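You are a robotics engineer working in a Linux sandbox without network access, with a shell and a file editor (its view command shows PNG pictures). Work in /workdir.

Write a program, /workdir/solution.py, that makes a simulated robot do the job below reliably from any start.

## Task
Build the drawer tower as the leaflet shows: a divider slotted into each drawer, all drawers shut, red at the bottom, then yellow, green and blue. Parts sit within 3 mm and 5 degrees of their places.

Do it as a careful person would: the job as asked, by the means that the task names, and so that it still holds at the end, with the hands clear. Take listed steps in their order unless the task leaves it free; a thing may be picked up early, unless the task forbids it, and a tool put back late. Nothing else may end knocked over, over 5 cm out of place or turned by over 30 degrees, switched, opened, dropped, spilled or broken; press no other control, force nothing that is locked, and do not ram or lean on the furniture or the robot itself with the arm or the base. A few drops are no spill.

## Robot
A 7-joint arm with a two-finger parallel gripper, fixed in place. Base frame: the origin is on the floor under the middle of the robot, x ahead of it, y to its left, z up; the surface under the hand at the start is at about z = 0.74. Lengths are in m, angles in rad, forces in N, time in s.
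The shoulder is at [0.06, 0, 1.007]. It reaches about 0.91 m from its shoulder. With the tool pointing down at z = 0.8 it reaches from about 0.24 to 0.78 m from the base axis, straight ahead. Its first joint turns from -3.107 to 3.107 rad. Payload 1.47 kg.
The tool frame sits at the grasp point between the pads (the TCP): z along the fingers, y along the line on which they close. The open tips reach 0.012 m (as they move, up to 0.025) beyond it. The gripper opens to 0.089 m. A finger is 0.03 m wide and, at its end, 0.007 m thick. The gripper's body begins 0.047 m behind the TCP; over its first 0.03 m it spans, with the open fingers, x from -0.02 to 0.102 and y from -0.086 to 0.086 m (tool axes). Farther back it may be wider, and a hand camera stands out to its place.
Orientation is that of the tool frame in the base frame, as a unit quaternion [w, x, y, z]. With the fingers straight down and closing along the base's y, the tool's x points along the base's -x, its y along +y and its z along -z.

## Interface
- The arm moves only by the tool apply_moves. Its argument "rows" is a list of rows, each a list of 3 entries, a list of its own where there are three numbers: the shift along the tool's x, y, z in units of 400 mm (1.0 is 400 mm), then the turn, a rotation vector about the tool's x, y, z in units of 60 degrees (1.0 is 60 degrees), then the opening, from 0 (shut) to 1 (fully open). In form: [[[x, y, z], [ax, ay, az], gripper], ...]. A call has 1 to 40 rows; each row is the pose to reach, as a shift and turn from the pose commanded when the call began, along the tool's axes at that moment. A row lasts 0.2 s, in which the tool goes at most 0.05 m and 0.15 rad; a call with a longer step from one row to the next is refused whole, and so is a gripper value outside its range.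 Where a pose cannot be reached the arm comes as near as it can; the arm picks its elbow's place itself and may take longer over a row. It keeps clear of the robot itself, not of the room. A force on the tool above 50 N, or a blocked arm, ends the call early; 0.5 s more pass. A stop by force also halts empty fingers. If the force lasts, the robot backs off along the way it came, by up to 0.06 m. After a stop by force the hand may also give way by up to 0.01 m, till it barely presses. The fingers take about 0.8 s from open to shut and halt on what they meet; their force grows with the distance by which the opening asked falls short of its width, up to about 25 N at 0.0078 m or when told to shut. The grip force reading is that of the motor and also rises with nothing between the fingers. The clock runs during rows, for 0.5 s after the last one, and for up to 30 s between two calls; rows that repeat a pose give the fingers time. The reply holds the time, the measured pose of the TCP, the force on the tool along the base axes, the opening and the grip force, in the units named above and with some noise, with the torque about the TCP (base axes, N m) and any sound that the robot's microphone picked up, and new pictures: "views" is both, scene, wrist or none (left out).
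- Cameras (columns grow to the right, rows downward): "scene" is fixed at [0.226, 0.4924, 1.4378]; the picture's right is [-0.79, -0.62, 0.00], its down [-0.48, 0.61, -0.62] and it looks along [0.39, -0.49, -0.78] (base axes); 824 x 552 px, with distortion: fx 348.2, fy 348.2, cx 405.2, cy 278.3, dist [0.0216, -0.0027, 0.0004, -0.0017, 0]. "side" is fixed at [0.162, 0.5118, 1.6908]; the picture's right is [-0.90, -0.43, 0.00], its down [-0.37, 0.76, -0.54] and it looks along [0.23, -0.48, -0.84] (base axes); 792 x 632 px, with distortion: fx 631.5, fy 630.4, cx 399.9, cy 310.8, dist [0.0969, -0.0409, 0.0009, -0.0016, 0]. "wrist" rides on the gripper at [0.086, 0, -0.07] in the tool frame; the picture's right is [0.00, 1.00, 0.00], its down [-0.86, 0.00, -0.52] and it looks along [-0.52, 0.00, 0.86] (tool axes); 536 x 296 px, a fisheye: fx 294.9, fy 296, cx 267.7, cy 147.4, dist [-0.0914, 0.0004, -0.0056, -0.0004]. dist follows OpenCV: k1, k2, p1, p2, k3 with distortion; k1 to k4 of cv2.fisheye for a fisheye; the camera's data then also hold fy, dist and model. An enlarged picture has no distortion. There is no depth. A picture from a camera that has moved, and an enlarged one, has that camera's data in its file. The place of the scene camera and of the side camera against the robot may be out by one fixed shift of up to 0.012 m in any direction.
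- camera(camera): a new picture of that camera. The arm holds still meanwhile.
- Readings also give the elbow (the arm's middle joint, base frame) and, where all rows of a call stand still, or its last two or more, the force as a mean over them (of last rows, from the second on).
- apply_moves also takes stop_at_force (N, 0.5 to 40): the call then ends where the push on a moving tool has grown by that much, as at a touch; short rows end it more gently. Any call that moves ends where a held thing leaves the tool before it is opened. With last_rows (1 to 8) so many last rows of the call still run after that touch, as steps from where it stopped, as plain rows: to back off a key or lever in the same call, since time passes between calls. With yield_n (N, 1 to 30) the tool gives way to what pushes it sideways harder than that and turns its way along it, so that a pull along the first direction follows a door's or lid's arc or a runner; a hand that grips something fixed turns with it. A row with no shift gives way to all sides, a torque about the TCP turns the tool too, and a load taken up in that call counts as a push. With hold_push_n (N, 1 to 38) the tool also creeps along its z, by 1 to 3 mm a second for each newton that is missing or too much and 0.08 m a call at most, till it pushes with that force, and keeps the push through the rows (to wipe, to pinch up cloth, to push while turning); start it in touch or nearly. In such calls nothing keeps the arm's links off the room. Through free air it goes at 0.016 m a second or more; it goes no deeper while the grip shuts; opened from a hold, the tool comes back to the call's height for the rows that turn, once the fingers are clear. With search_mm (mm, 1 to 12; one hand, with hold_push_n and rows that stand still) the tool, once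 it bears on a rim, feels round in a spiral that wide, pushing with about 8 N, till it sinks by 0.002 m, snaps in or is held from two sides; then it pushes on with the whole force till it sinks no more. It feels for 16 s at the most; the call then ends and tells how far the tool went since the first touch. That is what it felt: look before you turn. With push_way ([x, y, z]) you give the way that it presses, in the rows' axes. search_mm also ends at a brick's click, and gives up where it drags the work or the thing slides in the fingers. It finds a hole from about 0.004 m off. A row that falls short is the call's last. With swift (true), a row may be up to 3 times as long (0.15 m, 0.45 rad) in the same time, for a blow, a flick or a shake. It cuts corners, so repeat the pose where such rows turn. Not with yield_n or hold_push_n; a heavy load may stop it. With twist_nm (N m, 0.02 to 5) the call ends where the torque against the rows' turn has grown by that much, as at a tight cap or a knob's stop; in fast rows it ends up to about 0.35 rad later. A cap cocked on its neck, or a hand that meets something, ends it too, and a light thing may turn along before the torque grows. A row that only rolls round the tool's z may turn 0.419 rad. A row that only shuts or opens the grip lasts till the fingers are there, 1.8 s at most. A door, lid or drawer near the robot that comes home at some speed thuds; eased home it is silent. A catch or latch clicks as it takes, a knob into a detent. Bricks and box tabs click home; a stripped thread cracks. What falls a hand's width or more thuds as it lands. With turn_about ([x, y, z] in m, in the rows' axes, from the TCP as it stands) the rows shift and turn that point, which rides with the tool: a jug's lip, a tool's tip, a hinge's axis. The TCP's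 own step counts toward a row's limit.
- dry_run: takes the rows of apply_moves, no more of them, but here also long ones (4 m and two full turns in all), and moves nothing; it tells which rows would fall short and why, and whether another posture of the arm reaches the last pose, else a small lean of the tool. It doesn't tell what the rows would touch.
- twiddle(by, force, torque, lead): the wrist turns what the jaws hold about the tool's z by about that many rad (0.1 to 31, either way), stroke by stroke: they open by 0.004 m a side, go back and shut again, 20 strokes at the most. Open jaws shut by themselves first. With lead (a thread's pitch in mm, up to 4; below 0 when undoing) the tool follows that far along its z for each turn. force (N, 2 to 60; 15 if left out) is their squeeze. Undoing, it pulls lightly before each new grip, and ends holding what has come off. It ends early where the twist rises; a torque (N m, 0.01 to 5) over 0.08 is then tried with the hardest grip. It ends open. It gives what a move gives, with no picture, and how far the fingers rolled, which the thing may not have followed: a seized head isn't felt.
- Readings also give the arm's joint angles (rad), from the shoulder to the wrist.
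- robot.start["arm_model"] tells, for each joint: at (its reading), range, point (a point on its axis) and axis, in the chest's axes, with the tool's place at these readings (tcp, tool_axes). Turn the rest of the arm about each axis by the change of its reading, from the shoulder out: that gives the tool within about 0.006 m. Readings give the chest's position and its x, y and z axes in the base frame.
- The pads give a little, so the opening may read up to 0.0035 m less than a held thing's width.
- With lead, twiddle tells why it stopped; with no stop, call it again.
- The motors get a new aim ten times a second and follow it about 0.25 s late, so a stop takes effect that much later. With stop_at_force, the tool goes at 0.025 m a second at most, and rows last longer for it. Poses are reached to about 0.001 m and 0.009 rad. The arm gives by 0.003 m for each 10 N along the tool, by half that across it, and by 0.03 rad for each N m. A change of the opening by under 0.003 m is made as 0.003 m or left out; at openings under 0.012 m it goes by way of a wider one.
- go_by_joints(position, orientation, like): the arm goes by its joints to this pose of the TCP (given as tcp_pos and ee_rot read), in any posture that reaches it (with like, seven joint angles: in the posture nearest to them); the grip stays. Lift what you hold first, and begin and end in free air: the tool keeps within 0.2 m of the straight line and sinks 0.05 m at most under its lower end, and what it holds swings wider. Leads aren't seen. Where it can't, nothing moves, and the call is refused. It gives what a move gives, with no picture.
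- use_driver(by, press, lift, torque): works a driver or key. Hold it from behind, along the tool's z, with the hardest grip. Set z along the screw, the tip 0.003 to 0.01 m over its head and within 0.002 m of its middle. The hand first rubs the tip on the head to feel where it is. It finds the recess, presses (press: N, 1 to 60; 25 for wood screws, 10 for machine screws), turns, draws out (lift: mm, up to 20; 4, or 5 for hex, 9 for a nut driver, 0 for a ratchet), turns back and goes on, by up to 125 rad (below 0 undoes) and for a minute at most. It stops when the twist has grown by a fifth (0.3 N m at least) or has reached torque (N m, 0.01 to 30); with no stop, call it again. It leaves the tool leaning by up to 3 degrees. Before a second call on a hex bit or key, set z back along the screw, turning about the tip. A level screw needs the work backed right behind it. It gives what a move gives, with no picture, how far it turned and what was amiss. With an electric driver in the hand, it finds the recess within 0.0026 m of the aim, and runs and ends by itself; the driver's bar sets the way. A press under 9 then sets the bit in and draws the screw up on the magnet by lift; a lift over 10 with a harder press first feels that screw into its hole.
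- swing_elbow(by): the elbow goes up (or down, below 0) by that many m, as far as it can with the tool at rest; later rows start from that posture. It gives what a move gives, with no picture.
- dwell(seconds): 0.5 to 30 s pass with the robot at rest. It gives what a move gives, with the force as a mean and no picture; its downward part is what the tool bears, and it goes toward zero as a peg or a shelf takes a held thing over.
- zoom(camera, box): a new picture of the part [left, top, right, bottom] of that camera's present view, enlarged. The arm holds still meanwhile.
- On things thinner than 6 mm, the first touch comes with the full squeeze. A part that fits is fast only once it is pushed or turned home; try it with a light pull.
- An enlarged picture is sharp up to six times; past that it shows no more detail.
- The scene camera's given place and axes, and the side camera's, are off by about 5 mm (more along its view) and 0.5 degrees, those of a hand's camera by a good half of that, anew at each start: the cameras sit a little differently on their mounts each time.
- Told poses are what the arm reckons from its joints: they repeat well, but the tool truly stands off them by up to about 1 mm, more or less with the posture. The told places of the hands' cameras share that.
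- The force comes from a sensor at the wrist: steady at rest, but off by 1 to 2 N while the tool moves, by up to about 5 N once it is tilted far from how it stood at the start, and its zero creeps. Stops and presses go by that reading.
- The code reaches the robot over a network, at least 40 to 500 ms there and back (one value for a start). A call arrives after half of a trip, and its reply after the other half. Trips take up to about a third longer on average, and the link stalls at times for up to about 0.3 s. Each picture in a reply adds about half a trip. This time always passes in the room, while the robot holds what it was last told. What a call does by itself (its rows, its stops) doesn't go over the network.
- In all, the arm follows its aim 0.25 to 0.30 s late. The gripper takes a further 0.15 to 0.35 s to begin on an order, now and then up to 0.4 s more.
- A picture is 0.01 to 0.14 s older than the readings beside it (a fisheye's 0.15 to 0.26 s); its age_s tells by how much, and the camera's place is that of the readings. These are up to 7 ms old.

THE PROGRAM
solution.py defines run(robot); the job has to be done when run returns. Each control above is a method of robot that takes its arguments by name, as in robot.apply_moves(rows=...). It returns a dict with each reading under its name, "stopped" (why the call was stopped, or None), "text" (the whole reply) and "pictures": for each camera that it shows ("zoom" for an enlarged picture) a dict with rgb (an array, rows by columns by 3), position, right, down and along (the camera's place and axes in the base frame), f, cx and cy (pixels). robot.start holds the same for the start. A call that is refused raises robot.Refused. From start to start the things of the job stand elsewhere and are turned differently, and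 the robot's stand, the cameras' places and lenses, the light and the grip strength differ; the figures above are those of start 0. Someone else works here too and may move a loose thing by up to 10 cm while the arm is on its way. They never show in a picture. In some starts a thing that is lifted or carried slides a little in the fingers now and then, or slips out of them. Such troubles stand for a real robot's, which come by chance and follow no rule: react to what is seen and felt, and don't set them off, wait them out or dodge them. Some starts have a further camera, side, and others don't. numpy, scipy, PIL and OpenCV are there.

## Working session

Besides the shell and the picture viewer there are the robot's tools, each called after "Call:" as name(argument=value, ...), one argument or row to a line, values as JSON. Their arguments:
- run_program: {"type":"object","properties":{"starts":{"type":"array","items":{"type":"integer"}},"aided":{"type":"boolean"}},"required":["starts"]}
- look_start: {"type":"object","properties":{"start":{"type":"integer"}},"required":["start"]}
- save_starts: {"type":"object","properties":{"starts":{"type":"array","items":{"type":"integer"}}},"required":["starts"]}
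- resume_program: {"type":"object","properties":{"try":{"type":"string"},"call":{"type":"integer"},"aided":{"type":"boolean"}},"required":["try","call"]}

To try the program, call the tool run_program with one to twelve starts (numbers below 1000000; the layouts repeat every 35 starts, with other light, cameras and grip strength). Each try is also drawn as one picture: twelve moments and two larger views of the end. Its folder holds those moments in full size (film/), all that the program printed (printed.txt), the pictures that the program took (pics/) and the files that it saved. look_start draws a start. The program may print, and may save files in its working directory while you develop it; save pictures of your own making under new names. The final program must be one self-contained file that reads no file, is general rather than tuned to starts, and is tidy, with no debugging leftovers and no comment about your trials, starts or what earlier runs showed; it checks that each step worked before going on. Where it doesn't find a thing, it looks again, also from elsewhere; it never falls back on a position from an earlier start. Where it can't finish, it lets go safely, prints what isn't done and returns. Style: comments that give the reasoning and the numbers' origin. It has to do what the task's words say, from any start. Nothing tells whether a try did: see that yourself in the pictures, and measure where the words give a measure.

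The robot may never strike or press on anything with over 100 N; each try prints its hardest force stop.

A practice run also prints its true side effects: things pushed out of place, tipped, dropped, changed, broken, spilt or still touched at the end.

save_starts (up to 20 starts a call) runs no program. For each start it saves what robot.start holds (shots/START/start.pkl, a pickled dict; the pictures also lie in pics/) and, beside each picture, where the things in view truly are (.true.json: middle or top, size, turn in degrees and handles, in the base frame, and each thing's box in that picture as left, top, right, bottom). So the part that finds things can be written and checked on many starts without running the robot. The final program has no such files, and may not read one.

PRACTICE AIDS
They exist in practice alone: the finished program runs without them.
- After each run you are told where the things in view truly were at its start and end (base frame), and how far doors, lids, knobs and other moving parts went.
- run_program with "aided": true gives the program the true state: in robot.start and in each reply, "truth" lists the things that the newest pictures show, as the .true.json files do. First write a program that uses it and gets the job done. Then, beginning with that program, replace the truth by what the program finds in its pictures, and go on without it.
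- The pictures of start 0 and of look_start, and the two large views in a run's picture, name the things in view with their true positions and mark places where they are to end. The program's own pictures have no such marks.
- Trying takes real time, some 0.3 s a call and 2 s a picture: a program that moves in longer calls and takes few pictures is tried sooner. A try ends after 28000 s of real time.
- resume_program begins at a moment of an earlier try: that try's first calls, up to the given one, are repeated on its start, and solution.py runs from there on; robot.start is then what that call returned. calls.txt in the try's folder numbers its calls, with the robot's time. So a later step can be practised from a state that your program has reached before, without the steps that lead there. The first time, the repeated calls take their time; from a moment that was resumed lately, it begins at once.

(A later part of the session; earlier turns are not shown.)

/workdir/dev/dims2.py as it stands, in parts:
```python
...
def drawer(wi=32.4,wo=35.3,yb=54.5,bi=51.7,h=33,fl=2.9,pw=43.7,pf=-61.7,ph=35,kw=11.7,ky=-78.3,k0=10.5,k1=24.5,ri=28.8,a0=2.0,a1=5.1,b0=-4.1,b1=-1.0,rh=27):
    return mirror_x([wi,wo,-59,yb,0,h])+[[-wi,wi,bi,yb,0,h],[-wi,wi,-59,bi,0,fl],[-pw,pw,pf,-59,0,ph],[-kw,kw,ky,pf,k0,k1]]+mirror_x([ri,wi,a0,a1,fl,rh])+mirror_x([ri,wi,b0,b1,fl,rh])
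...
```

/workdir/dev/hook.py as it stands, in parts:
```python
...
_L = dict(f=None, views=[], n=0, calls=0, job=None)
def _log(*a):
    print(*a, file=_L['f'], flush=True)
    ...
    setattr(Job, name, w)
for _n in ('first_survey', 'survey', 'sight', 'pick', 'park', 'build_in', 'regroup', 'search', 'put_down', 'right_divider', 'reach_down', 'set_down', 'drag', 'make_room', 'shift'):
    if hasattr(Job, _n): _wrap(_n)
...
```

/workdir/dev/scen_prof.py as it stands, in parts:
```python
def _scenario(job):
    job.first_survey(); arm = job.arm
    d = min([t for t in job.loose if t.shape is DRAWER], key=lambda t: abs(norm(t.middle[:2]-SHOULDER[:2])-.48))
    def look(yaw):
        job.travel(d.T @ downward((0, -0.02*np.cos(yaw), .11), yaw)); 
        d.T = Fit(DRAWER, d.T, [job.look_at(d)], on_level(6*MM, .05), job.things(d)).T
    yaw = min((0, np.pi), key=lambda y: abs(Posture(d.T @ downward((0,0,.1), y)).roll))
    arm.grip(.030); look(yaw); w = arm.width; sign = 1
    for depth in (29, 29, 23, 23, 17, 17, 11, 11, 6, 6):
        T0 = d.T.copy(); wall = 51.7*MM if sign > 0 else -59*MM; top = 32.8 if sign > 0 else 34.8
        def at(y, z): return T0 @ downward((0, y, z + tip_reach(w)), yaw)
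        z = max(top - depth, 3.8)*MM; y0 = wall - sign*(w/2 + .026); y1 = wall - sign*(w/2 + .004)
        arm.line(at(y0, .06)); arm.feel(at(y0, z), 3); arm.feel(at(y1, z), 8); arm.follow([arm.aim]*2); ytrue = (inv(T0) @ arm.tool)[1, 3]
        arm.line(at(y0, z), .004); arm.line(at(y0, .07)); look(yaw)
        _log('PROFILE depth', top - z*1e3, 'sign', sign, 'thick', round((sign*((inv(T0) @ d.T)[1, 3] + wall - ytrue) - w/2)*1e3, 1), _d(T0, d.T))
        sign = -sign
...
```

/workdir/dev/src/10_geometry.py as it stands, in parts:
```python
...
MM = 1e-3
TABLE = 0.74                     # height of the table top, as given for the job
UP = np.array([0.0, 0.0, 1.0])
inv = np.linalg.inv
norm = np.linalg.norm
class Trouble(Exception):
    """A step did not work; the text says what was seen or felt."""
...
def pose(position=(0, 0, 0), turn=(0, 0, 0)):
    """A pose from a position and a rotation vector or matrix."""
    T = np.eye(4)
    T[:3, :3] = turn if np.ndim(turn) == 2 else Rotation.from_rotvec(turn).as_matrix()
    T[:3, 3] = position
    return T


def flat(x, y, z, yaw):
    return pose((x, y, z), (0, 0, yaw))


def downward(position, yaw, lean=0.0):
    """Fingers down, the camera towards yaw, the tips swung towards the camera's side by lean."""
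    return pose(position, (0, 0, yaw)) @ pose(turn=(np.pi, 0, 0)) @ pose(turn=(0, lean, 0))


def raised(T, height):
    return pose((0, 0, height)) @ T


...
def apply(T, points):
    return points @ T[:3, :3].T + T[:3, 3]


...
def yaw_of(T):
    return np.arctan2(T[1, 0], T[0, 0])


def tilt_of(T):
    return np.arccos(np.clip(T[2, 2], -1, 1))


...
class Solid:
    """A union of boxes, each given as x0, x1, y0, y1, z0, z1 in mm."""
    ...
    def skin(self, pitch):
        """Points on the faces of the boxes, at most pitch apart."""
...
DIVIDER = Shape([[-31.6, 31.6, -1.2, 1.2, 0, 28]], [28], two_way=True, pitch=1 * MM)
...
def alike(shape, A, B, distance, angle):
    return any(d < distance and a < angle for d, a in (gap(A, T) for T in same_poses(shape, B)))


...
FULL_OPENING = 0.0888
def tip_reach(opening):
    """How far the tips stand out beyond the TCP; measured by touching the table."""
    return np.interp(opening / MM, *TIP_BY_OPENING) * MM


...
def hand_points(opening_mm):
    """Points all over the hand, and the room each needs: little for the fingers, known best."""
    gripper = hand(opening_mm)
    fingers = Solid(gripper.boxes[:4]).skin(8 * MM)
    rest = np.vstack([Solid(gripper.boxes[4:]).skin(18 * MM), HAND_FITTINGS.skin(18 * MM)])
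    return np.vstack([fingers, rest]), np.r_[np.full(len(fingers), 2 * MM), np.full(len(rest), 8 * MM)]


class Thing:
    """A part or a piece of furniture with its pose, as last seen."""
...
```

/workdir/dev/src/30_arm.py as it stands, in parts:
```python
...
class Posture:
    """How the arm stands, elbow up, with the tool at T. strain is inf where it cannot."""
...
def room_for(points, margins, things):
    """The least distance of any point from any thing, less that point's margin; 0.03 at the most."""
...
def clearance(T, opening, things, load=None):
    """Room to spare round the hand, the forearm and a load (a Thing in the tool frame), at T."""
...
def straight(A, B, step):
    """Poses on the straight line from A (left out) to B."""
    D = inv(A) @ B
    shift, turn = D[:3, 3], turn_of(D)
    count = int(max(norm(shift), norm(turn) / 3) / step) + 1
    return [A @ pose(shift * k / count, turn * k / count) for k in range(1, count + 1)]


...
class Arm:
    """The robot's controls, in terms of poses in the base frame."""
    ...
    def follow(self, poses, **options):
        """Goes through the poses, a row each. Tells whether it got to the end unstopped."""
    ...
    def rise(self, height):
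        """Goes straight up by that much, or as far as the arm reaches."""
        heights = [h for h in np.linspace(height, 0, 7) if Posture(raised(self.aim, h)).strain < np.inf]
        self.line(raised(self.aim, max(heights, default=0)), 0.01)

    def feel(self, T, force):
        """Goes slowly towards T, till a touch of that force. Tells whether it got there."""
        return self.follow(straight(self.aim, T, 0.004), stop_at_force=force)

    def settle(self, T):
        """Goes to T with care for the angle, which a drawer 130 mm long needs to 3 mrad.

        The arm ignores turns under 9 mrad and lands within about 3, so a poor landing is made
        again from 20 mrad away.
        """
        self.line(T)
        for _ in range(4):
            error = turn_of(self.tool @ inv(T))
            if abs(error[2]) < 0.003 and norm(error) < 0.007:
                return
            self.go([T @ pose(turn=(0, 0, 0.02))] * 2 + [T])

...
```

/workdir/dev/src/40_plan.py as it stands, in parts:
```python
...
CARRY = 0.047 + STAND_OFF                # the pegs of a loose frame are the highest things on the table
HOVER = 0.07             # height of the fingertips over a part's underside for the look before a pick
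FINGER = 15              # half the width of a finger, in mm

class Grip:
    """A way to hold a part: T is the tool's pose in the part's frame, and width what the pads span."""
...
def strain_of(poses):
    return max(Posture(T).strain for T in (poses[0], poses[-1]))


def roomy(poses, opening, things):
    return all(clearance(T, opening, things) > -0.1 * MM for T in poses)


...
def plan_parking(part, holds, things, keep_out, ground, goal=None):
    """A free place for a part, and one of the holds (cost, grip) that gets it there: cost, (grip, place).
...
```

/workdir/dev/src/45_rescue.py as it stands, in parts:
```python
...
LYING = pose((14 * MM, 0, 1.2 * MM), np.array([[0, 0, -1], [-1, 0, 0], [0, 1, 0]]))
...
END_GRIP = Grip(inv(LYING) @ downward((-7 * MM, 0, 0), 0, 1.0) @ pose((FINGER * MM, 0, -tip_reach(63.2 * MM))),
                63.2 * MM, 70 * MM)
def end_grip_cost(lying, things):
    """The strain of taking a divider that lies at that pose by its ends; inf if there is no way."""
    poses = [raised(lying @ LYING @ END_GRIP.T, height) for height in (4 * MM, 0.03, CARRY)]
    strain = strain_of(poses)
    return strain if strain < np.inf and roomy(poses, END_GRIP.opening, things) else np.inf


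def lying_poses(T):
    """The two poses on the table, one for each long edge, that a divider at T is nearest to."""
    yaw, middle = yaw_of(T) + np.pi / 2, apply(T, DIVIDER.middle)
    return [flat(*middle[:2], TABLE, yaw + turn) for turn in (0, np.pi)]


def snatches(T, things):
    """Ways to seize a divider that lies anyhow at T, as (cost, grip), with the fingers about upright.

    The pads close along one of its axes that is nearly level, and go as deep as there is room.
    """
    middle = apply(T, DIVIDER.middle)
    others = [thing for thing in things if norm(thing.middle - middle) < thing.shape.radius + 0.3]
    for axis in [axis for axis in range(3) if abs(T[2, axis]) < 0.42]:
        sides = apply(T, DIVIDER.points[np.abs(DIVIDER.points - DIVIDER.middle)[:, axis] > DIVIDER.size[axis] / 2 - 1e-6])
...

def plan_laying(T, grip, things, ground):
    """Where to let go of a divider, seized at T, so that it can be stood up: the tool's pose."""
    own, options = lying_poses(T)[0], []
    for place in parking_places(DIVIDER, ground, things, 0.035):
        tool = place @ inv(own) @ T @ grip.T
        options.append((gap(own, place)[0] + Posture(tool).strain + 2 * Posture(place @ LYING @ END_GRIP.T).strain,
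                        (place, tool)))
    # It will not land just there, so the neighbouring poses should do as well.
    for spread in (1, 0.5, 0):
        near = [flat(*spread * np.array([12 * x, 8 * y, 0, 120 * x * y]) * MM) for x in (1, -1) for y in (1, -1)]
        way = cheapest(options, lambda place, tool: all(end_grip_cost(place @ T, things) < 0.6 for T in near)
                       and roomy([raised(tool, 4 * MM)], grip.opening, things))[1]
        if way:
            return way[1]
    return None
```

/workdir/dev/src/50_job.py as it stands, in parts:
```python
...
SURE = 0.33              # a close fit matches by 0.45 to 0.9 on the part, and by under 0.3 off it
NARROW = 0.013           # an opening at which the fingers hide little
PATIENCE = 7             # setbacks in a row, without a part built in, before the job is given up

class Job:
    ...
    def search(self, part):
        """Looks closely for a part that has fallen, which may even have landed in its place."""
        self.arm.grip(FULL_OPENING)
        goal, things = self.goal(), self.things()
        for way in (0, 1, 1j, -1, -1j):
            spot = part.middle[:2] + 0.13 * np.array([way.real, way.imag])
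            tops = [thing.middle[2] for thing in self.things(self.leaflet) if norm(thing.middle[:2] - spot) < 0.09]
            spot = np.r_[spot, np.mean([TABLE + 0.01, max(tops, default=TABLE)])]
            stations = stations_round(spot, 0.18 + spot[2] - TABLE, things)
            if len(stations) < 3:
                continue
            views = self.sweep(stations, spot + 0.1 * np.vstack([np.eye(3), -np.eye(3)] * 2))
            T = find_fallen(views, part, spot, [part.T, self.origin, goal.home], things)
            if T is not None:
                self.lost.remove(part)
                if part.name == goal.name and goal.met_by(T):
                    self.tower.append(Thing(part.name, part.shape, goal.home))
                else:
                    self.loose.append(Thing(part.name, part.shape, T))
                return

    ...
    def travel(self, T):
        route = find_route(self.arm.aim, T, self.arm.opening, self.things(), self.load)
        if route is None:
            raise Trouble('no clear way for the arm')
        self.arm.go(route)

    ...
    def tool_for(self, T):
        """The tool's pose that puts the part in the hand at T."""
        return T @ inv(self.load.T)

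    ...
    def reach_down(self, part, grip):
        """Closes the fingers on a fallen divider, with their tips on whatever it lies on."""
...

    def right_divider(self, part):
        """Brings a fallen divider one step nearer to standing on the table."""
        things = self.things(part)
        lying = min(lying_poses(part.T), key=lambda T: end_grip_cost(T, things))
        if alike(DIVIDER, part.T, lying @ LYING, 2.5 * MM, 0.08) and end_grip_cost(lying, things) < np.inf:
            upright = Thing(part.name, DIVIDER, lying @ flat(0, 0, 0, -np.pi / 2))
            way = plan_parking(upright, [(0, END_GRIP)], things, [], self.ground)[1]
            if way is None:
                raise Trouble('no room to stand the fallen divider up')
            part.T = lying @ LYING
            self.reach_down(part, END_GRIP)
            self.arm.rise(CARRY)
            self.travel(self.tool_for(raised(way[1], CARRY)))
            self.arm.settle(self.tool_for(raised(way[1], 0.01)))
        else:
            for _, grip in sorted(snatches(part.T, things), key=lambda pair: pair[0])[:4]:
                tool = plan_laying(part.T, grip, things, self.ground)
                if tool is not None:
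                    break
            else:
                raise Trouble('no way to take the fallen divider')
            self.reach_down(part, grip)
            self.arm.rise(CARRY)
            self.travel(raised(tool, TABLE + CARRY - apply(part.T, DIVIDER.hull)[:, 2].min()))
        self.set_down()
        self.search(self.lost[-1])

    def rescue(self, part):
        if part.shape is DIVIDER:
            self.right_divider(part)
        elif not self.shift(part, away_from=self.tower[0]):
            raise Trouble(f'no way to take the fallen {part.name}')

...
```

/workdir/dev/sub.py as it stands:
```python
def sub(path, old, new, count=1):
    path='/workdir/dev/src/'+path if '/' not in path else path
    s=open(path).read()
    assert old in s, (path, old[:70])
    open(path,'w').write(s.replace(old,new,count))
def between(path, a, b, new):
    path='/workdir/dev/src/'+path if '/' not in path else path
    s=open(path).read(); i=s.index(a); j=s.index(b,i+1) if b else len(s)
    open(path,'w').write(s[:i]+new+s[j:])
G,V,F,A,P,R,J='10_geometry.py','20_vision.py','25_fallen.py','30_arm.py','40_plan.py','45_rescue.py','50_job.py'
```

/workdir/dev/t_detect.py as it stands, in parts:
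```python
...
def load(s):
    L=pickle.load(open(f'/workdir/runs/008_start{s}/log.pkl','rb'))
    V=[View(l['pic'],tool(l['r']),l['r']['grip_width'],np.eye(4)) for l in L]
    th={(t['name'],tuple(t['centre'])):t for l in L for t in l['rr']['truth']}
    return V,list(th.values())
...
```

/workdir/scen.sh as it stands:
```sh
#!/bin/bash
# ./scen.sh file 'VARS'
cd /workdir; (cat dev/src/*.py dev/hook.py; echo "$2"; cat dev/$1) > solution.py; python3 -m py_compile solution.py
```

```bash
cd /workdir; tail -42 runs/015_start2/log.txt | head -26 | cut -c1-170
```

```text
  t=108 feel/_scenario n=6 z=0.7680 err [-0.   0.2 -0.2  1.2 -1.6 -1. ] F [-0.2, 0.2, 0.2] w 0.0299 j3 -0.16 j6 0.64 j7 1.41  
  t=108 _scenario/_run n=2 z=0.7680 err [-0.   0.2 -0.2  1.2 -1.6 -1. ] F [-0.2, 0.2, 0.1] w 0.0299 j3 -0.16 j6 0.64 j7 1.41  
  t=111 go/line n=7 z=0.7679 err [ 0.2  0.  -0.3  1.2 -1.6 -1. ] F [0.2, -0.1, -0.3] w 0.0299 j3 -0.16 j6 0.61 j7 1.41  
  t=112 go/line n=5 z=0.8348 err [-0.1  0.1  0.4  1.2 -1.6 -1. ] F [0.2, -0.1, -0.3] w 0.0299 j3 -0.19 j6 0.77 j7 1.44  
  t=114 go/travel n=6 z=0.8498 err [ 0.1 -0.1 -0.2  1.2 -1.6 -1. ] F [0.1, 0.0, -0.2] w 0.0299 j3 -0.21 j6 0.78 j7 1.45  
    fit v[15] look drawer m=0.61 seen=0.58 f=542 d [0.1 9.6 0.  0.  0.  2. ]
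PROFILE depth 28.999999999999996 sign 1 thick 13.7 [0.1 9.6 0.  0.  0.  2. ]
  t=116 go/line n=3 z=0.8247 err [ 0.1 -0.3  0.3  1.2 -1.6 -3. ] F [0.3, -0.1, -0.2] w 0.0299 j3 -0.20 j6 0.72 j7 1.44  
  t=119 feel/_scenario n=14 z=0.7698 err [-0.6 -0.1 -0.4  1.2 -1.6 -0.2] F [0.1, -0.2, -0.4] w 0.0299 j3 -0.18 j6 0.58 j7 1.41  
  t=121 feel/_scenario n=6 z=0.7702 err [-0.4  0.2  0.   1.2 -1.6 -0.2] F [0.3, 0.0, -0.2] w 0.0299 j3 -0.19 j6 0.55 j7 1.41  
  t=122 _scenario/_run n=2 z=0.7702 err [-0.1 -0.1  0.   1.2 -1.6 -3. ] F [0.3, 0.0, -0.2] w 0.0299 j3 -0.19 j6 0.55 j7 1.41  
  t=124 go/line n=7 z=0.7701 err [ 0.  -0.2 -0.1  1.2 -1.6 -3. ] F [0.3, -0.1, -0.2] w 0.0299 j3 -0.18 j6 0.58 j7 1.41  
  t=126 go/line n=5 z=0.8344 err [-0.1  0.2  0.   0.7 -4.4 -3. ] F [0.3, 0.0, -0.2] w 0.0299 j3 -0.21 j6 0.74 j7 1.44  
  t=127 go/travel n=6 z=0.8500 err [-0.2 -0.3  0.   1.2 -1.6 -3. ] F [0.1, -0.1, -0.6] w 0.0299 j3 -0.22 j6 0.78 j7 1.45  
    fit v[16] look drawer m=0.34 seen=0.58 f=543 d [-0.1  5.5  0.   0.   0.  -3.9]
PROFILE depth 29.0 sign -1 thick -1.5 [-0.1  5.5  0.   0.   0.  -3.9]
  t=129 go/line n=4 z=0.8241 err [-0.   0.3 -0.3  1.2 -1.6  1. ] F [0.2, 0.0, -0.5] w 0.0299 j3 -0.20 j6 0.77 j7 1.43  
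  t=132 feel/_scenario n=13 z=0.7896 err [ 0.6  0.3 15.4  0.7 -4.4  1. ] F [0.0, 0.0, 0.3] w 0.0299 j3 -0.19 j6 0.68 j7 1.41 stopped in row 11: the force on the tool chan
  t=134 feel/_scenario n=7 z=0.7894 err [ -9.8   3.1  15.2  -3.1 -19.5   1. ] F [-0.5, -0.5, 1.8] w 0.0299 j3 -0.19 j6 0.68 j7 1.41 stopped in row 5: the force on the too
  t=134 _scenario/_run n=2 z=0.7895 err [0.  0.  0.1 1.6 1.2 1.2] F [-0.2, -0.9, 0.9] w 0.0299 j3 -0.19 j6 0.68 j7 1.41  
  t=136 go/line n=6 z=0.7881 err [  9.1  -2.9  13.9 -15.1 -40.5   3.8] F [4.8, -1.6, 17.5] w 0.0317 j3 -0.19 j6 0.63 j7 1.41  
  t=137 swing j3 -0.19 -> -0.19 [-0.2  0.   0. ] 
  t=138 go/line n=3 z=0.7882 err [  8.8  -2.8  14.  -15.1 -40.5   3.8] F [4.1, -1.4, 17.8] w 0.0317 j3 -0.19 j6 0.63 j7 1.41  
  t=139 go/line n=1 z=0.7884 err [ 0.2  0.1  0.2  1.2 -1.6  0. ] F [-0.2, 0.0, 2.0] w 0.0299 j3 -0.19 j6 0.63 j7 1.40  
Traceback (most recent call last):
  File "solution.py", line 2011, in run
```

```bash
cd /workdir; sed -i 's/arm.line(at(y0, .07)); look(yaw)/arm.line(at(y0, .07)); d.T = d.T @ pose((0, sign*.007, 0)); look(yaw)/; s/(29, 29, 23, 23, 17, 17, 11, 11, 6, 6)/(29, 31, 25, 21, 17, 13, 10, 7, 4)/' dev/scen_prof.py; ./scen.sh scen_prof.py ""
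```

```text
(no output)
```

Call:
run_program(
  starts=[2],
)

```text
start 2: the program ran to its end; ended at 232 s after 109 calls; force stops 0; side effects: none; picture: runs/016_start2/film.png
truly, at the start (base frame, m): weighted foot plate middle [0.705, -0.071, 0.749], turned -116.0 degrees; tier frame middle [0.478, 0.067, 0.763], turned -58.0 degrees; red stacking drawer middle [0.712, -0.38, 0.757], turned 164.0 degrees; black divider middle [0.474, -0.455, 0.758], turned -90.0 degrees; tier frame middle [0.678, 0.07, 0.763], turned -95.0 degrees; yellow stacking drawer middle [0.504, -0.185, 0.757], turned -108.0 degrees; black divider middle [0.51, -0.455, 0.758], turned -90.0 degrees; tier frame middle [0.546, 0.299, 0.763], turned -92.0 degrees; green stacking drawer middle [0.714, -0.219, 0.757], turned -98.0 degrees; black divider middle [0.546, -0.455, 0.758], turned -90.0 degrees; tier frame middle [0.733, 0.212, 0.763], turned 93.0 degrees; blue stacking drawer middle [0.527, -0.321, 0.757], turned -79.0 degrees; black divider middle [0.582, -0.455, 0.758], turned -90.0 degrees; tower top cover middle [0.732, -0.553, 0.754], turned 125.0 degrees
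truly, at the end (base frame, m): weighted foot plate middle [0.705, -0.071, 0.749], turned -116.0 degrees; tier frame middle [0.478, 0.067, 0.763], turned -58.0 degrees; red stacking drawer middle [0.712, -0.38, 0.757], turned 164.0 degrees; black divider middle [0.474, -0.455, 0.758], turned -90.0 degrees; tier frame middle [0.678, 0.07, 0.763], turned -95.0 degrees; yellow stacking drawer middle [0.514, -0.188, 0.757], turned -109.0 degrees; black divider middle [0.51, -0.455, 0.758], turned -90.0 degrees; tier frame middle [0.546, 0.299, 0.763], turned -92.0 degrees; green stacking drawer middle [0.714, -0.219, 0.757], turned -98.0 degrees; black divider middle [0.546, -0.455, 0.758], turned -90.0 degrees; tier frame middle [0.733, 0.212, 0.763], turned 93.0 degrees; blue stacking drawer middle [0.527, -0.321, 0.757], turned -79.0 degrees; black divider middle [0.582, -0.455, 0.758], turned -90.0 degrees; tower top cover middle [0.732, -0.553, 0.754], turned 125.0 degrees; divider block middle [0.528, -0.455, 0.746], turned -90.0 degrees; drawer tower leaflet middle [0.935, -0.159, 0.873], turned -96.0 degrees
truly, parts that move: door lever turns from 0 (shut) to 40 (open) degrees: -0 at the start, -0 to -0 on the way, -0 at the end
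```

```bash
cd /workdir; grep -E "PROFILE|Trouble|Error" runs/016_start2/log.txt
```

```text
PROFILE depth 28.999999999999996 sign 1 thick 13.2 [-0.3  9.1  0.   0.   0.   5.9]
PROFILE depth 30.999999999999996 sign -1 thick 14.3 [  0.1 -10.4  -0.    0.    0.    0.2]
PROFILE depth 25.0 sign 1 thick 14.9 [ 0.4 10.9  0.   0.   0.  -2. ]
PROFILE depth 21.0 sign -1 thick 14.8 [ -0.1 -10.7   0.    0.    0.   -9.9]
PROFILE depth 17.0 sign 1 thick 14.8 [-0.2 10.3  0.   0.   0.   3.9]
PROFILE depth 13.0 sign -1 thick 14.6 [ -0.3 -10.7   0.    0.    0.   -0.4]
PROFILE depth 10.0 sign 1 thick 14.8 [ 0.1 11.   0.   0.   0.  -6.1]
PROFILE depth 7.0 sign -1 thick 7.4 [ 0.2 -2.8  0.   0.   0.  -4.1]
PROFILE depth 3.9999999999999964 sign 1 thick 8.5 [-0.4  4.2  0.   0.   0.  -2.4]
```

```bash
cd /workdir; cat > /tmp/e.py <<'E'
import sys; sys.path.insert(0,'/workdir/dev')
from sub import *
between(R,'def snatches','def plan_laying','''def things_near(point, things):
    return [thing for thing in things if norm(thing.middle - point) < thing.shape.radius + 0.3]


def snatches(T, things, play, squeeze=0.0):
    """Ways to seize a divider that lies anyhow at T, as (cost, grip), with the fingers about upright.

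    The pads close along one of its axes that is nearly level, and go as deep as there is room.
    play is their gap on either side of it, and squeeze what may be taken off their usual margin.
    """
    middle = apply(T, DIVIDER.middle)
    things = things_near(middle, things)
    for axis in [axis for axis in range(3) if abs(T[2, axis]) < 0.42]:
        sides = apply(T, DIVIDER.points[np.abs(DIVIDER.points - DIVIDER.middle)[:, axis] > 0.499 * DIVIDER.size[axis]])
        for turn, aside, lean, roll in itertools.product((-1, 1), (0, 12, -12, 24, -24), (0, 0.35), (0, 0.15, -0.15)):
            yaw = np.arctan2(T[1, axis], T[0, axis]) + turn * np.pi / 2
            tips = downward(middle, yaw, lean) @ pose((aside * MM, 0, 0), (roll, 0, 0))
            local = apply(inv(tips), sides)
            local = local[np.abs(local[:, 0]) < FINGER * MM]
            if len(local) < 20 or Posture(tips).strain == np.inf:
                continue
            width = np.ptp(local[:, 1])
            opening, centre = max(width + 2 * play, NARROW), local[:, 1].min() + width / 2
            for depth in np.arange(8, -12, -1.0) * MM + local[:, 2].mean():
                # The tips may come right down to what it lies on; the last 3 mm are felt.
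                covered = local[local[:, 2] < depth + 3 * MM, 1] - centre
                share = min(np.count_nonzero(covered > 0), np.count_nonzero(covered < 0))
                if share < 20:
                    break
                tool = tips @ pose((0, centre, depth - tip_reach(opening)))
                if (all(clearance(raised(tool, height), opening, things) > -squeeze for height in (0, 0.02, CARRY))
                        and clearance(raised(tool, 2 * MM), width, things) > -1.5 * MM):
                    cost = (Posture(tool).strain + lean + 2 * abs(roll) + abs(aside) / 50 + abs(T[2, axis])
                            + 12 / share + 3 * width)
                    yield cost, Grip(inv(T) @ raised(tool, squeeze - 3 * MM), width, opening)
                    break


def room_to_seize(middle, yaw, things):
    """The room round upright fingers that span a divider on its face, by its width or by its length."""
    rooms = []
    for turn, span in ((0, 32), (np.pi / 2, 67)):
        points, margins = hand_points(span)
        tool = downward(middle + (tip_reach(span * MM) + 6 * MM) * UP, yaw + turn)
        rooms.append(room_for(apply(tool, points), margins, things))
    return min(max(rooms), 3 * MM)


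def slides(T, things):
    """The level shifts that would give the fingers more room at a divider, the best first."""
    # Its middle plane, less a millimetre at each end, so that it may graze the walls of a drawer.
    sheet = apply(T, Solid([[-30.6, 30.6, 0, 0, 0.5, 27.5]]).skin(2.5 * MM))
    middle, yaw = apply(T, DIVIDER.middle), yaw_of(T)
    things = things_near(middle, things)
    middle[2] = apply(T, DIVIDER.hull)[:, 2].min() + 1.2 * MM

    def free(shift):
        return room_for(sheet + shift, np.zeros(len(sheet)), things)

    options, least = [], min(0, free(np.zeros(3))) - 1e-6
    enough = room_to_seize(middle, yaw, things) + 1.5 * MM if tilt_of(T) > 1.4 and abs(T[2, 0]) < 0.1 else -np.inf
    for angle in yaw + np.arange(0, 2 * np.pi, np.pi / 8):
        way = np.array([np.cos(angle), np.sin(angle), 0])
        for length in itertools.takewhile(lambda d: free((d + MM) * way) > least, np.arange(2, 50, 1.5) * MM):
            room = room_to_seize(middle + length * way, yaw, things)
            if room > enough:
                options.append((0.05 * length - room, length * way))
    return [shift for _, shift in sorted(options, key=lambda pair: pair[0])]


def plan_drag(T, things):
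    """Where shut fingertips can press on a divider, and by how much they are to slide it; or None."""
    points, middle = apply(T, DIVIDER.skin(2 * MM)), apply(T, DIVIDER.middle)
    options = []
    for turn, along, across in itertools.product(range(4), (0, 12, -12, 24, -24, 36, -36), (0, 7, -7, 14, -14)):
        tips = downward(middle, yaw_of(T)) @ pose((along * MM, across * MM, 0), (0, 0, turn * np.pi / 2))
        under = (np.abs(apply(inv(tips), points)[:, :2]) < [13 * MM, 5.5 * MM]).all(1)
        if under.sum() > 8:
            tool = raised(tips, points[under, 2].max() - middle[2] + tip_reach(0))
            options.append((Posture(tool).strain + np.hypot(along, across) / 30, tool))
    tools = [tool for cost, tool in sorted(options, key=lambda pair: pair[0])
             if cost < np.inf and roomy([tool, raised(tool, 0.02), raised(tool, CARRY)], 0, things)]
    for shift, tool in itertools.product(slides(T, things)[:12], tools):
        end = pose(shift) @ tool
        if strain_of([end]) < np.inf and roomy(straight(tool, end, 0.008), 0, things):
            return tool, shift
    return None


''')
sub(J,"NARROW = 0.013           # an opening at which the fingers hide little\n","")
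sub(P,"FINGER = 15 ","NARROW = 0.013           # an opening at which the fingers hide little\nFINGER = 15 ")
between(J,'    def right_divider','    def rescue','''    def stand_up(self, part, things):
        """Takes a divider that lies on the table by its ends, and stands it on its edge."""
        lying = min(lying_poses(part.T), key=lambda T: end_grip_cost(T, things))
        if not alike(DIVIDER, part.T, lying @ LYING, 2.5 * MM, 0.08) or end_grip_cost(lying, things) == np.inf:
            return False
        upright = Thing(part.name, DIVIDER, lying @ flat(0, 0, 0, -np.pi / 2))
        way = plan_parking(upright, [(0, END_GRIP)], things, [], self.ground)[1]
        if way is None:
            return False
        part.T = lying @ LYING
        self.reach_down(part, END_GRIP)
        self.travel(self.tool_for(raised(way[1], CARRY)))
        self.arm.settle(self.tool_for(raised(way[1], 0.01)))
        self.set_down()
        return True

    def lay_out(self, part, things, play=3.5 * MM, squeeze=0.0):
        """Seizes a divider however it lies, and lays it on the table where there is room to stand it up."""
        for _, grip in sorted(snatches(part.T, things, play, squeeze), key=lambda pair: pair[0])[:4]:
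            tool = plan_laying(part.T, grip, things, self.ground)
            if tool is not None:
                self.reach_down(part, grip)
                self.travel(raised(tool, TABLE + CARRY - apply(part.T, DIVIDER.hull)[:, 2].min()))
                self.set_down()
                return True
        return False

    def drag(self, part, things):
        """Slides a divider under the fingertips, away from whatever leaves them no room."""
        arm, plan = self.arm, plan_drag(part.T, things)
        if plan is None:
            return False
        tool, shift = plan
        arm.grip(0)
        self.travel(raised(tool, 0.04))
        self.loose.remove(part)
        self.lost.append(part)
        if not arm.feel(raised(tool, -4 * MM), 2) and arm.aim[2, 3] < tool[2, 3] + 4 * MM:
            arm.wipe(shift, 3)
            part.T = pose(shift) @ part.T
        arm.rise(0.045)
        return True

    def right_divider(self, part):
        """Brings a fallen divider one step nearer to standing on the table."""
        things = self.things(part)
        # Behind a drawer's ribs there are but 3.4 mm to spare for a finger.
        if not (self.stand_up(part, things) or self.lay_out(part, things) or self.drag(part, things)
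                or self.lay_out(part, things, 1.6 * MM, 1.5 * MM)):
            raise Trouble('no way to take the fallen divider')
        self.search(self.lost[-1])

''')
sub(J,"""        self.lost.remove(part)

    def set_down""","""        self.lost.remove(part)
        arm.rise(CARRY)

    def set_down""")
sub(A,'''    def settle(self, T):''','''    def wipe(self, shift, force):
        """Slides the tool by that shift while it presses along its z with that force."""
        self.follow([self.aim] * 3 + straight(self.aim, pose(shift) @ self.aim, 0.002), hold_push_n=force)
        self.aim = pose(self.tool[:3, 3], self.aim[:3, :3])

    def settle(self, T):''')
E
python3 /tmp/e.py
sed -i "s/'right_divider', 'reach_down'/'stand_up', 'lay_out', 'reach_down'/" dev/hook.py
cat > dev/scen_inj.py <<'E'

# ======== SCENARIO: the real job, with drops injected while a part is carried ========
# SEED; SHAPES (which parts); TIMES (range after the lift); EACH (drops per part); TIERS
STEPS = STEPS[:3 * TIERS] + (['cover'] if TIERS == 4 else [])
_I = dict(at=None, count={}, dice=None)
_call2 = Arm.call
def _ci(self, control, **k):
    j = _L['job']
    if control == 'apply_moves' and j and j.load and _I['at'] is not None and self.opening == 0:
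        rows = k['rows']; n = max(0, int((_I['at'] - self.reading['clock'] - 0.6) / 0.2))
        if n < len(rows):
            _I['at'] = None; o = (j.grip.width + 0.011) / FULL_OPENING
            rows = [r[:2] + [0 if i < n else o] for i, r in enumerate((rows + rows[-1:] * 4)[:n + 4])]
            r = _call2(self, control, **dict(k, rows=rows))
            r = _call2(self, control, rows=[[[0, 0, 0], [0, 0, 0], o]] * 2)
            r = dict(_call2(self, control, rows=[[[0, 0, 0], [0, 0, 0], 0]] * 2)); r['stopped'] = 'stopped: the held thing left the tool (injected)'
            _log('DROP', j.load.name, 'in', _sys._getframe(4).f_code.co_name, 'at', np.array(r['tcp_pos']) * 1e3)
            return r
    return _call2(self, control, **k)
Arm.call = _ci
_grip = Arm.grip
def _gi(self, opening):
    _grip(self, opening); j = _L['job']; fr = _sys._getframe(1)
    if opening == 0 and fr.f_code.co_name == 'pick':
        if _I['dice'] is None: _I['dice'] = np.random.default_rng(int(abs(j.tower[0].T[0, 3]) * 1e3) + SEED)
        part, key = fr.f_locals['part'], len(j.tower)
        if any(s in part.name for s in SHAPES) and _I['count'].get(key, 0) < EACH:
            _I['count'][key] = _I['count'].get(key, 0) + 1; _I['at'] = self.reading['clock'] + _I['dice'].uniform(*TIMES)
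    elif opening > 0: _I['at'] = None
Arm.grip = _gi
E
cat > dev/ev.sh <<'E'
#!/bin/bash
# events of runs: dev/ev.sh 017 [width]
for d in /workdir/runs/$1*; do echo "== $(basename $d) $(grep END $d/log.txt)"; grep -E "^DROP|^PRINT|^> (reach_down|drag|shift|make_room|put_down)|Error|left the tool" $d/log.txt | grep -v "(injected)" | sed -E 's/^PRINT //; s/^> ([a-z_]+).*/[\1]/; s/fallen (.*) m (.*) seen .* worth/found \1 m \2 w/; s/^  t=([0-9]+) .*left the tool.*/NATURAL t=\1/' | cut -c1-${2:-110} | tr '\n' ';' | sed 's/DROP/\nDROP/g; s/NATURAL/\nNATURAL/g'; echo; done
E
chmod +x dev/ev.sh; ./scen.sh scen_inj.py "SEED=0; SHAPES=['divider']; TIMES=(0.8,11); EACH=1; TIERS=4"
```

```text
(no output)
```

Call:
run_program(
  starts=[2,4,6,8],
)

```text
start 2: the program ran to its end; ended at 746 s after 325 calls; force stops 0; side effects: none; picture: runs/017_start2/film.png
truly, at the start (base frame, m): weighted foot plate middle [0.705, -0.071, 0.749], turned -116.0 degrees; tier frame middle [0.478, 0.067, 0.763], turned -58.0 degrees; red stacking drawer middle [0.712, -0.38, 0.757], turned 164.0 degrees; black divider middle [0.474, -0.455, 0.758], turned -90.0 degrees; tier frame middle [0.678, 0.07, 0.763], turned -95.0 degrees; yellow stacking drawer middle [0.504, -0.185, 0.757], turned -108.0 degrees; black divider middle [0.51, -0.455, 0.758], turned -90.0 degrees; tier frame middle [0.546, 0.299, 0.763], turned -92.0 degrees; green stacking drawer middle [0.714, -0.219, 0.757], turned -98.0 degrees; black divider middle [0.546, -0.455, 0.758], turned -90.0 degrees; tier frame middle [0.733, 0.212, 0.763], turned 93.0 degrees; blue stacking drawer middle [0.527, -0.321, 0.757], turned -79.0 degrees; black divider middle [0.582, -0.455, 0.758],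 turned -90.0 degrees; tower top cover middle [0.732, -0.553, 0.754], turned 125.0 degrees
truly, at the end (base frame, m): weighted foot plate middle [0.705, -0.071, 0.749], turned -116.0 degrees; tier frame middle [0.526, 0.084, 0.763], turned -59.0 degrees; red stacking drawer middle [0.693, -0.066, 0.772], turned -116.0 degrees; black divider middle [0.473, -0.457, 0.758], turned -93.0 degrees; tier frame middle [0.705, -0.071, 0.775], turned -116.0 degrees; yellow stacking drawer middle [0.504, -0.185, 0.757], turned -108.0 degrees; black divider middle [0.51, -0.458, 0.758], turned -93.0 degrees; tier frame middle [0.546, 0.299, 0.763], turned -92.0 degrees; green stacking drawer middle [0.714, -0.219, 0.757], turned -98.0 degrees; black divider middle [0.578, -0.388, 0.741], turned -135.0 degrees; tier frame middle [0.733, 0.212, 0.763], turned 93.0 degrees; blue stacking drawer middle [0.527, -0.321, 0.757], turned -79.0 degrees; black divider middle [0.581, -0.462, 0.758], turned -93.0 degrees; tower top cover middle [0.732, -0.553, 0.754], turned 125.0 degrees
truly, parts that move: door lever turns from 0 (shut) to 40 (open) degrees: -0 at the start, -0 to -0 on the way, -0 at the end

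start 4: the program ran to its end; ended at 585 s after 235 calls; force stops 0; side effects: none; picture: runs/017_start4/film.png
truly, at the start (base frame, m): weighted foot plate middle [0.737, 0.08, 0.749], turned -85.0 degrees; tier frame middle [0.547, 0.1, 0.763], turned -20.0 degrees; red stacking drawer middle [0.852, -0.196, 0.757], turned -84.0 degrees; black divider middle [0.504, -0.345, 0.758], turned -80.0 degrees; tier frame middle [0.703, 0.222, 0.763], turned -101.0 degrees; yellow stacking drawer middle [0.607, -0.054, 0.757], turned 87.0 degrees; black divider middle [0.539, -0.338, 0.758], turned -80.0 degrees; tier frame middle [0.563, 0.371, 0.763], turned 135.0 degrees; green stacking drawer middle [0.771, -0.061, 0.757], turned 102.0 degrees; black divider middle [0.575, -0.332, 0.758], turned -80.0 degrees; tier frame middle [0.713, 0.471, 0.763], turned -179.0 degrees; blue stacking drawer middle [0.637, -0.201, 0.757], turned -109.0 degrees; black divider middle [0.61, -0.326, 0.758], turned -80.0 degrees; tower top cover middle [0.832, -0.406, 0.754], turned -90.0 degrees
truly, at the end (base frame, m): weighted foot plate middle [0.737, 0.08, 0.749], turned -85.0 degrees; tier frame middle [0.738, 0.08, 0.775], turned -85.0 degrees; red stacking drawer middle [0.725, 0.08, 0.772], turned -85.0 degrees; black divider middle [0.504, -0.345, 0.758], turned -80.0 degrees; tier frame middle [0.703, 0.222, 0.763], turned -101.0 degrees; yellow stacking drawer middle [0.607, -0.054, 0.757], turned 87.0 degrees; black divider middle [0.539, -0.338, 0.758], turned -80.0 degrees; tier frame middle [0.563, 0.371, 0.763], turned 135.0 degrees; green stacking drawer middle [0.771, -0.061, 0.757], turned 102.0 degrees; black divider middle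 [0.575, -0.332, 0.758], turned -80.0 degrees; tier frame middle [0.713, 0.471, 0.763], turned -179.0 degrees; blue stacking drawer middle [0.637, -0.201, 0.757], turned -109.0 degrees; black divider middle [0.674, -0.112, 0.741], turned 100.0 degrees; tower top cover middle [0.832, -0.406, 0.754], turned -90.0 degrees
truly, parts that move: door lever turns from 0 (shut) to 40 (open) degrees: -0 at the start, -0 to -0 on the way, -0 at the end

start 6: the program ran to its end; ended at 1524 s after 683 calls; force stops 0; side effects: none; picture: runs/017_start6/film.png
truly, at the start (base frame, m): weighted foot plate middle [0.639, -0.017, 0.749], turned 63.0 degrees; tier frame middle [0.471, 0.061, 0.763], turned -104.0 degrees; red stacking drawer middle [0.627, -0.286, 0.757], turned -82.0 degrees; black divider middle [0.426, -0.432, 0.758], turned -73.0 degrees; tier frame middle [0.652, 0.14, 0.763], turned 7.0 degrees; yellow stacking drawer middle [0.461, -0.112, 0.757], turned -102.0 degrees; black divider middle [0.461, -0.422, 0.758], turned -73.0 degrees; tier frame middle [0.475, 0.325, 0.763], turned 96.0 degrees; green stacking drawer middle [0.656, -0.16, 0.757], turned -83.0 degrees; black divider middle [0.495, -0.411, 0.758], turned -73.0 degrees; tier frame middle [0.663, 0.328, 0.763], turned 155.0 degrees; blue stacking drawer middle [0.45, -0.237, 0.757], turned 90.0 degrees; black divider middle [0.53, -0.401, 0.758], turned -73.0 degrees; tower top cover middle [0.716, -0.444, 0.754], turned 141.0 degrees; divider block middle [0.478, -0.417, 0.746], turned -73.0 degrees
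truly, at the end (base frame, m): weighted foot plate middle [0.639, -0.017, 0.749], turned 63.0 degrees; tier frame middle [0.639, -0.017, 0.775], turned -117.0 degrees; red stacking drawer middle [0.628, -0.01, 0.772], turned -117.0 degrees; black divider middle [0.427, -0.432, 0.758], turned -73.0 degrees; tier frame middle [0.639, -0.017, 0.815], turned -117.0 degrees; yellow stacking drawer middle [0.628, -0.01, 0.812], turned -117.0 degrees; black divider middle [0.668, -0.157, 0.741], turned -60.0 degrees; tier frame middle [0.639, -0.017, 0.855], turned -118.0 degrees; green stacking drawer middle [0.627, -0.01, 0.852], turned -118.0 degrees; black divider middle [0.64, -0.016, 0.812], turned 62.0 degrees; tier frame middle [0.663, 0.328, 0.763], turned 155.0 degrees; blue stacking drawer middle [0.45, -0.237, 0.757], turned 90.0 degrees; black divider middle [0.64, -0.016, 0.772], turned -118.0 degrees; tower top cover middle [0.716, -0.444, 0.754], turned 141.0 degrees
truly, parts that move: door lever turns from 0 (shut) to 40 (open) degrees: -0 at the start, -0 to -0 on the way, -0 at the end

start 8: the program ran to its end; ended at 955 s after 372 calls; force stops 0; side effects: none; picture: runs/017_start8/film.png
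truly, at the start (base frame, m): weighted foot plate middle [0.589, -0.034, 0.749], turned 79.0 degrees; tier frame middle [0.62, 0.139, 0.763], turned 46.0 degrees; red stacking drawer middle [0.779, -0.339, 0.757], turned -40.0 degrees; black divider middle [0.5, -0.446, 0.758], turned -94.0 degrees; tier frame middle [0.791, 0.037, 0.763], turned 88.0 degrees; yellow stacking drawer middle [0.544, -0.165, 0.757], turned -82.0 degrees; black divider middle [0.536, -0.448, 0.758], turned -94.0 degrees; tier frame middle [0.538, 0.378, 0.763], turned -86.0 degrees; green stacking drawer middle [0.749, -0.185, 0.757], turned -93.0 degrees; black divider middle [0.572, -0.451, 0.758], turned -94.0 degrees; tier frame middle [0.707, 0.324, 0.763], turned 56.0 degrees; blue stacking drawer middle [0.587, -0.292, 0.757], turned -92.0 degrees; black divider middle [0.608, -0.453, 0.758], turned -94.0 degrees; tower top cover middle [0.724, -0.532, 0.754], turned -57.0 degrees; divider block middle [0.554, -0.45, 0.746], turned -94.0 degrees
truly, at the end (base frame, m): weighted foot plate middle [0.589, -0.034, 0.749], turned 79.0 degrees; tier frame middle [0.59, -0.034, 0.775], turned -101.0 degrees; red stacking drawer middle [0.577, -0.033, 0.772], turned -101.0 degrees; black divider middle [0.59, -0.032, 0.772], turned -61.0 degrees; tier frame middle [0.791, 0.037, 0.763], turned 88.0 degrees; yellow stacking drawer middle [0.544, -0.165, 0.757], turned -82.0 degrees; black divider middle [0.537, -0.448, 0.758], turned -94.0 degrees; tier frame middle [0.538, 0.378, 0.763], turned -86.0 degrees; green stacking drawer middle [0.749, -0.185, 0.757], turned -93.0 degrees; black divider middle [0.573, -0.451, 0.758], turned -94.0 degrees; tier frame middle [0.707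, 0.324, 0.763], turned 56.0 degrees; blue stacking drawer middle [0.587, -0.292, 0.757], turned -92.0 degrees; black divider middle [0.609, -0.453, 0.758], turned -94.0 degrees; tower top cover middle [0.724, -0.532, 0.754], turned -57.0 degrees
truly, parts that move: door lever turns from 0 (shut) to 40 (open) degrees: -0 at the start, -0 to -0 on the way, -0 at the end; door turns from 0 (shut) to 100 (open) degrees: 0 at the start, 0 to 0 on the way, 0 at the end
```

```bash
cd /workdir; dev/ev.sh 017
```

```text
== 017_start2 END 3 clock 746.3 cpu 150
[shift];
DROP divider in travel at [ 615.  -358.6  860.4];found divider m 0.65 w 0.53 tilt 1.62 [ 591.  -370.2  740.9];[drag];found divider m 0.67 w 0.56 tilt 1.61 [ 594.6 -367.6  740.8];[reach_down];Setback: the fingers did not close on the fallen divider.;found divider m 0.63 w 0.52 tilt 1.55 [ 589.9 -375.8  740.7];[drag];found divider m 0.64 w 0.53 tilt 1.59 [ 596.1 -378.2  740.9];[reach_down];Setback: the fingers did not close on the fallen divider.;found divider m 0.65 w 0.54 tilt 1.55 [ 594.6 -376.9  741. ];[reach_down];Setback: the fingers did not close on the fallen divider.;found divider m 0.62 w 0.51 tilt 1.62 [ 589.8 -370.6  740.6];[reach_down];Setback: the fingers did not close on the fallen divider.;Not built in: divider, frame, yellow drawer, divider, frame, green drawer, divider, frame, blue drawer, divide;
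== 017_start4 END 3 clock 585.3 cpu 113

DROP divider in travel at [719.6 -94.3 859. ];found divider m 0.62 w 0.47 tilt 1.60 [692.9 -86.9 741.2];[drag];found divider m 0.66 w 0.55 tilt 1.57 [ 687.  -117.6  741.2];[reach_down];
NATURAL t=398;Setback: the fingers did not close on the fallen divider.;found divider m 0.67 w 0.55 tilt 1.57 [ 687.6 -108.4  741.3];[reach_down];Setback: the fingers did not close on the fallen divider.;found divider m 0.60 w 0.49 tilt 1.67 [ 675.1 -110.5  741.1];Setback: the arm falls short of its aim.;Setback: the arm falls short of its aim.;Setback: the arm falls short of its aim.;Not built in: divider, frame, yellow drawer, divider, frame, green drawer, divider, frame, blue drawer, divide;
== 017_start6 END 9 clock 1524.2 cpu 247

DROP divider in travel at [ 585.9 -301.4  858.7];found divider m 0.70 w 0.59 tilt 1.60 [ 589.3 -334.7  740.8];[reach_down];found divider m 0.74 w 0.62 tilt 1.60 [ 616.7 -353.8  741.1];[reach_down];found divider m 0.75 w 0.64 tilt 1.59 [ 584.4 -364.4  740.9];[reach_down];found divider m 0.67 w 0.52 tilt 3.14 [ 591.7 -354.5  754.3];
DROP divider in travel at [ 493.8 -409.9  927.7];found divider m 0.61 w 0.39 tilt 0.19 [ 491.1 -396.7  764.6];[reach_down];found divider m 0.67 w 0.51 tilt 3.14 [ 613.9 -378.2  754.6];
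DROP divider in line at [638.7 -16.  935.7];found divider m 0.43 w 0.30 tilt 1.58 [646.6 -19.  853.2];[reach_down];found divider m 0.48 w 0.37 tilt 1.57 [ 672.1 -124.9  740.8];[reach_down];Setback: the fingers did not close on the fallen divider.;found divider m 0.55 w 0.43 tilt 1.60 [ 668.9 -124.2  740.9];[reach_down];Setback: the fingers did not close on the fallen divider.;found divider m 0.54 w 0.40 tilt 1.49 [ 671.7 -124.5  740.1];[drag];found divider m 0.45 w 0.36 tilt 1.61 [ 677.7 -153.   740.3];[reach_down];Setback: the fingers did not close on the fallen divider.;found divider m 0.63 w 0.53 tilt 1.56 [ 648.7 -146.8  741.3];[reach_down];found divider m 0.65 w 0.54 tilt 1.58 [ 667.4 -155.   741.6];Not built in: divider, frame, blue drawer, divider, cover.;
== 017_start8 END 3 clock 954.9 cpu 182
[shift];
DROP divider in travel at [591.3 -34.5 855.1];found divider m 0.55 w 0.24 tilt 3.13 [590.9 -32.5 772.1];found divider m 0.25 w 0.08 tilt 0.99 [658.6   7.5 825.6];found divider m 0.60 w 0.23 tilt 0.26 [603.   -0.1 801.4];found divider m 0.28 w 0.16 tilt 1.44 [463.9 -15.4 773.5];found divider m 0.36 w 0.11 tilt 1.61 [ 613.7 -153.6  740.1];Setback: the fallen divider is not to be seen.;found divider m 0.54 w 0.24 tilt 0.01 [590.7 -32.3 772. ];found divider m 0.65 w 0.09 tilt 0.07 [589.  -32.8 770.4];found divider m 0.48 w 0.34 tilt 2.92 [604.2   5.9 778.7];[drag];[reach_down];Setback: the fingers met something on their way to the fallen divider.;found divider m 0.59 w 0.45 tilt 0.26 [604.7   5.5 778.8];[drag];[reach_down];Setback: the fingers met something on their way to the fallen divider.;found divider m 0.58 w 0.42 tilt 2.85 [604.3   5.  778.8];[drag];[reach_down];Setback: the fingers met something on their way to the fallen divider.;found divider m 0.65 w 0.41 tilt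 2.88 [605.5   5.  777.9];[drag];Setback: no way to take the fallen divider.;Not built in: divider, frame, yellow drawer, divider, frame, green drawer, divider, frame, blue drawer, divide;
```

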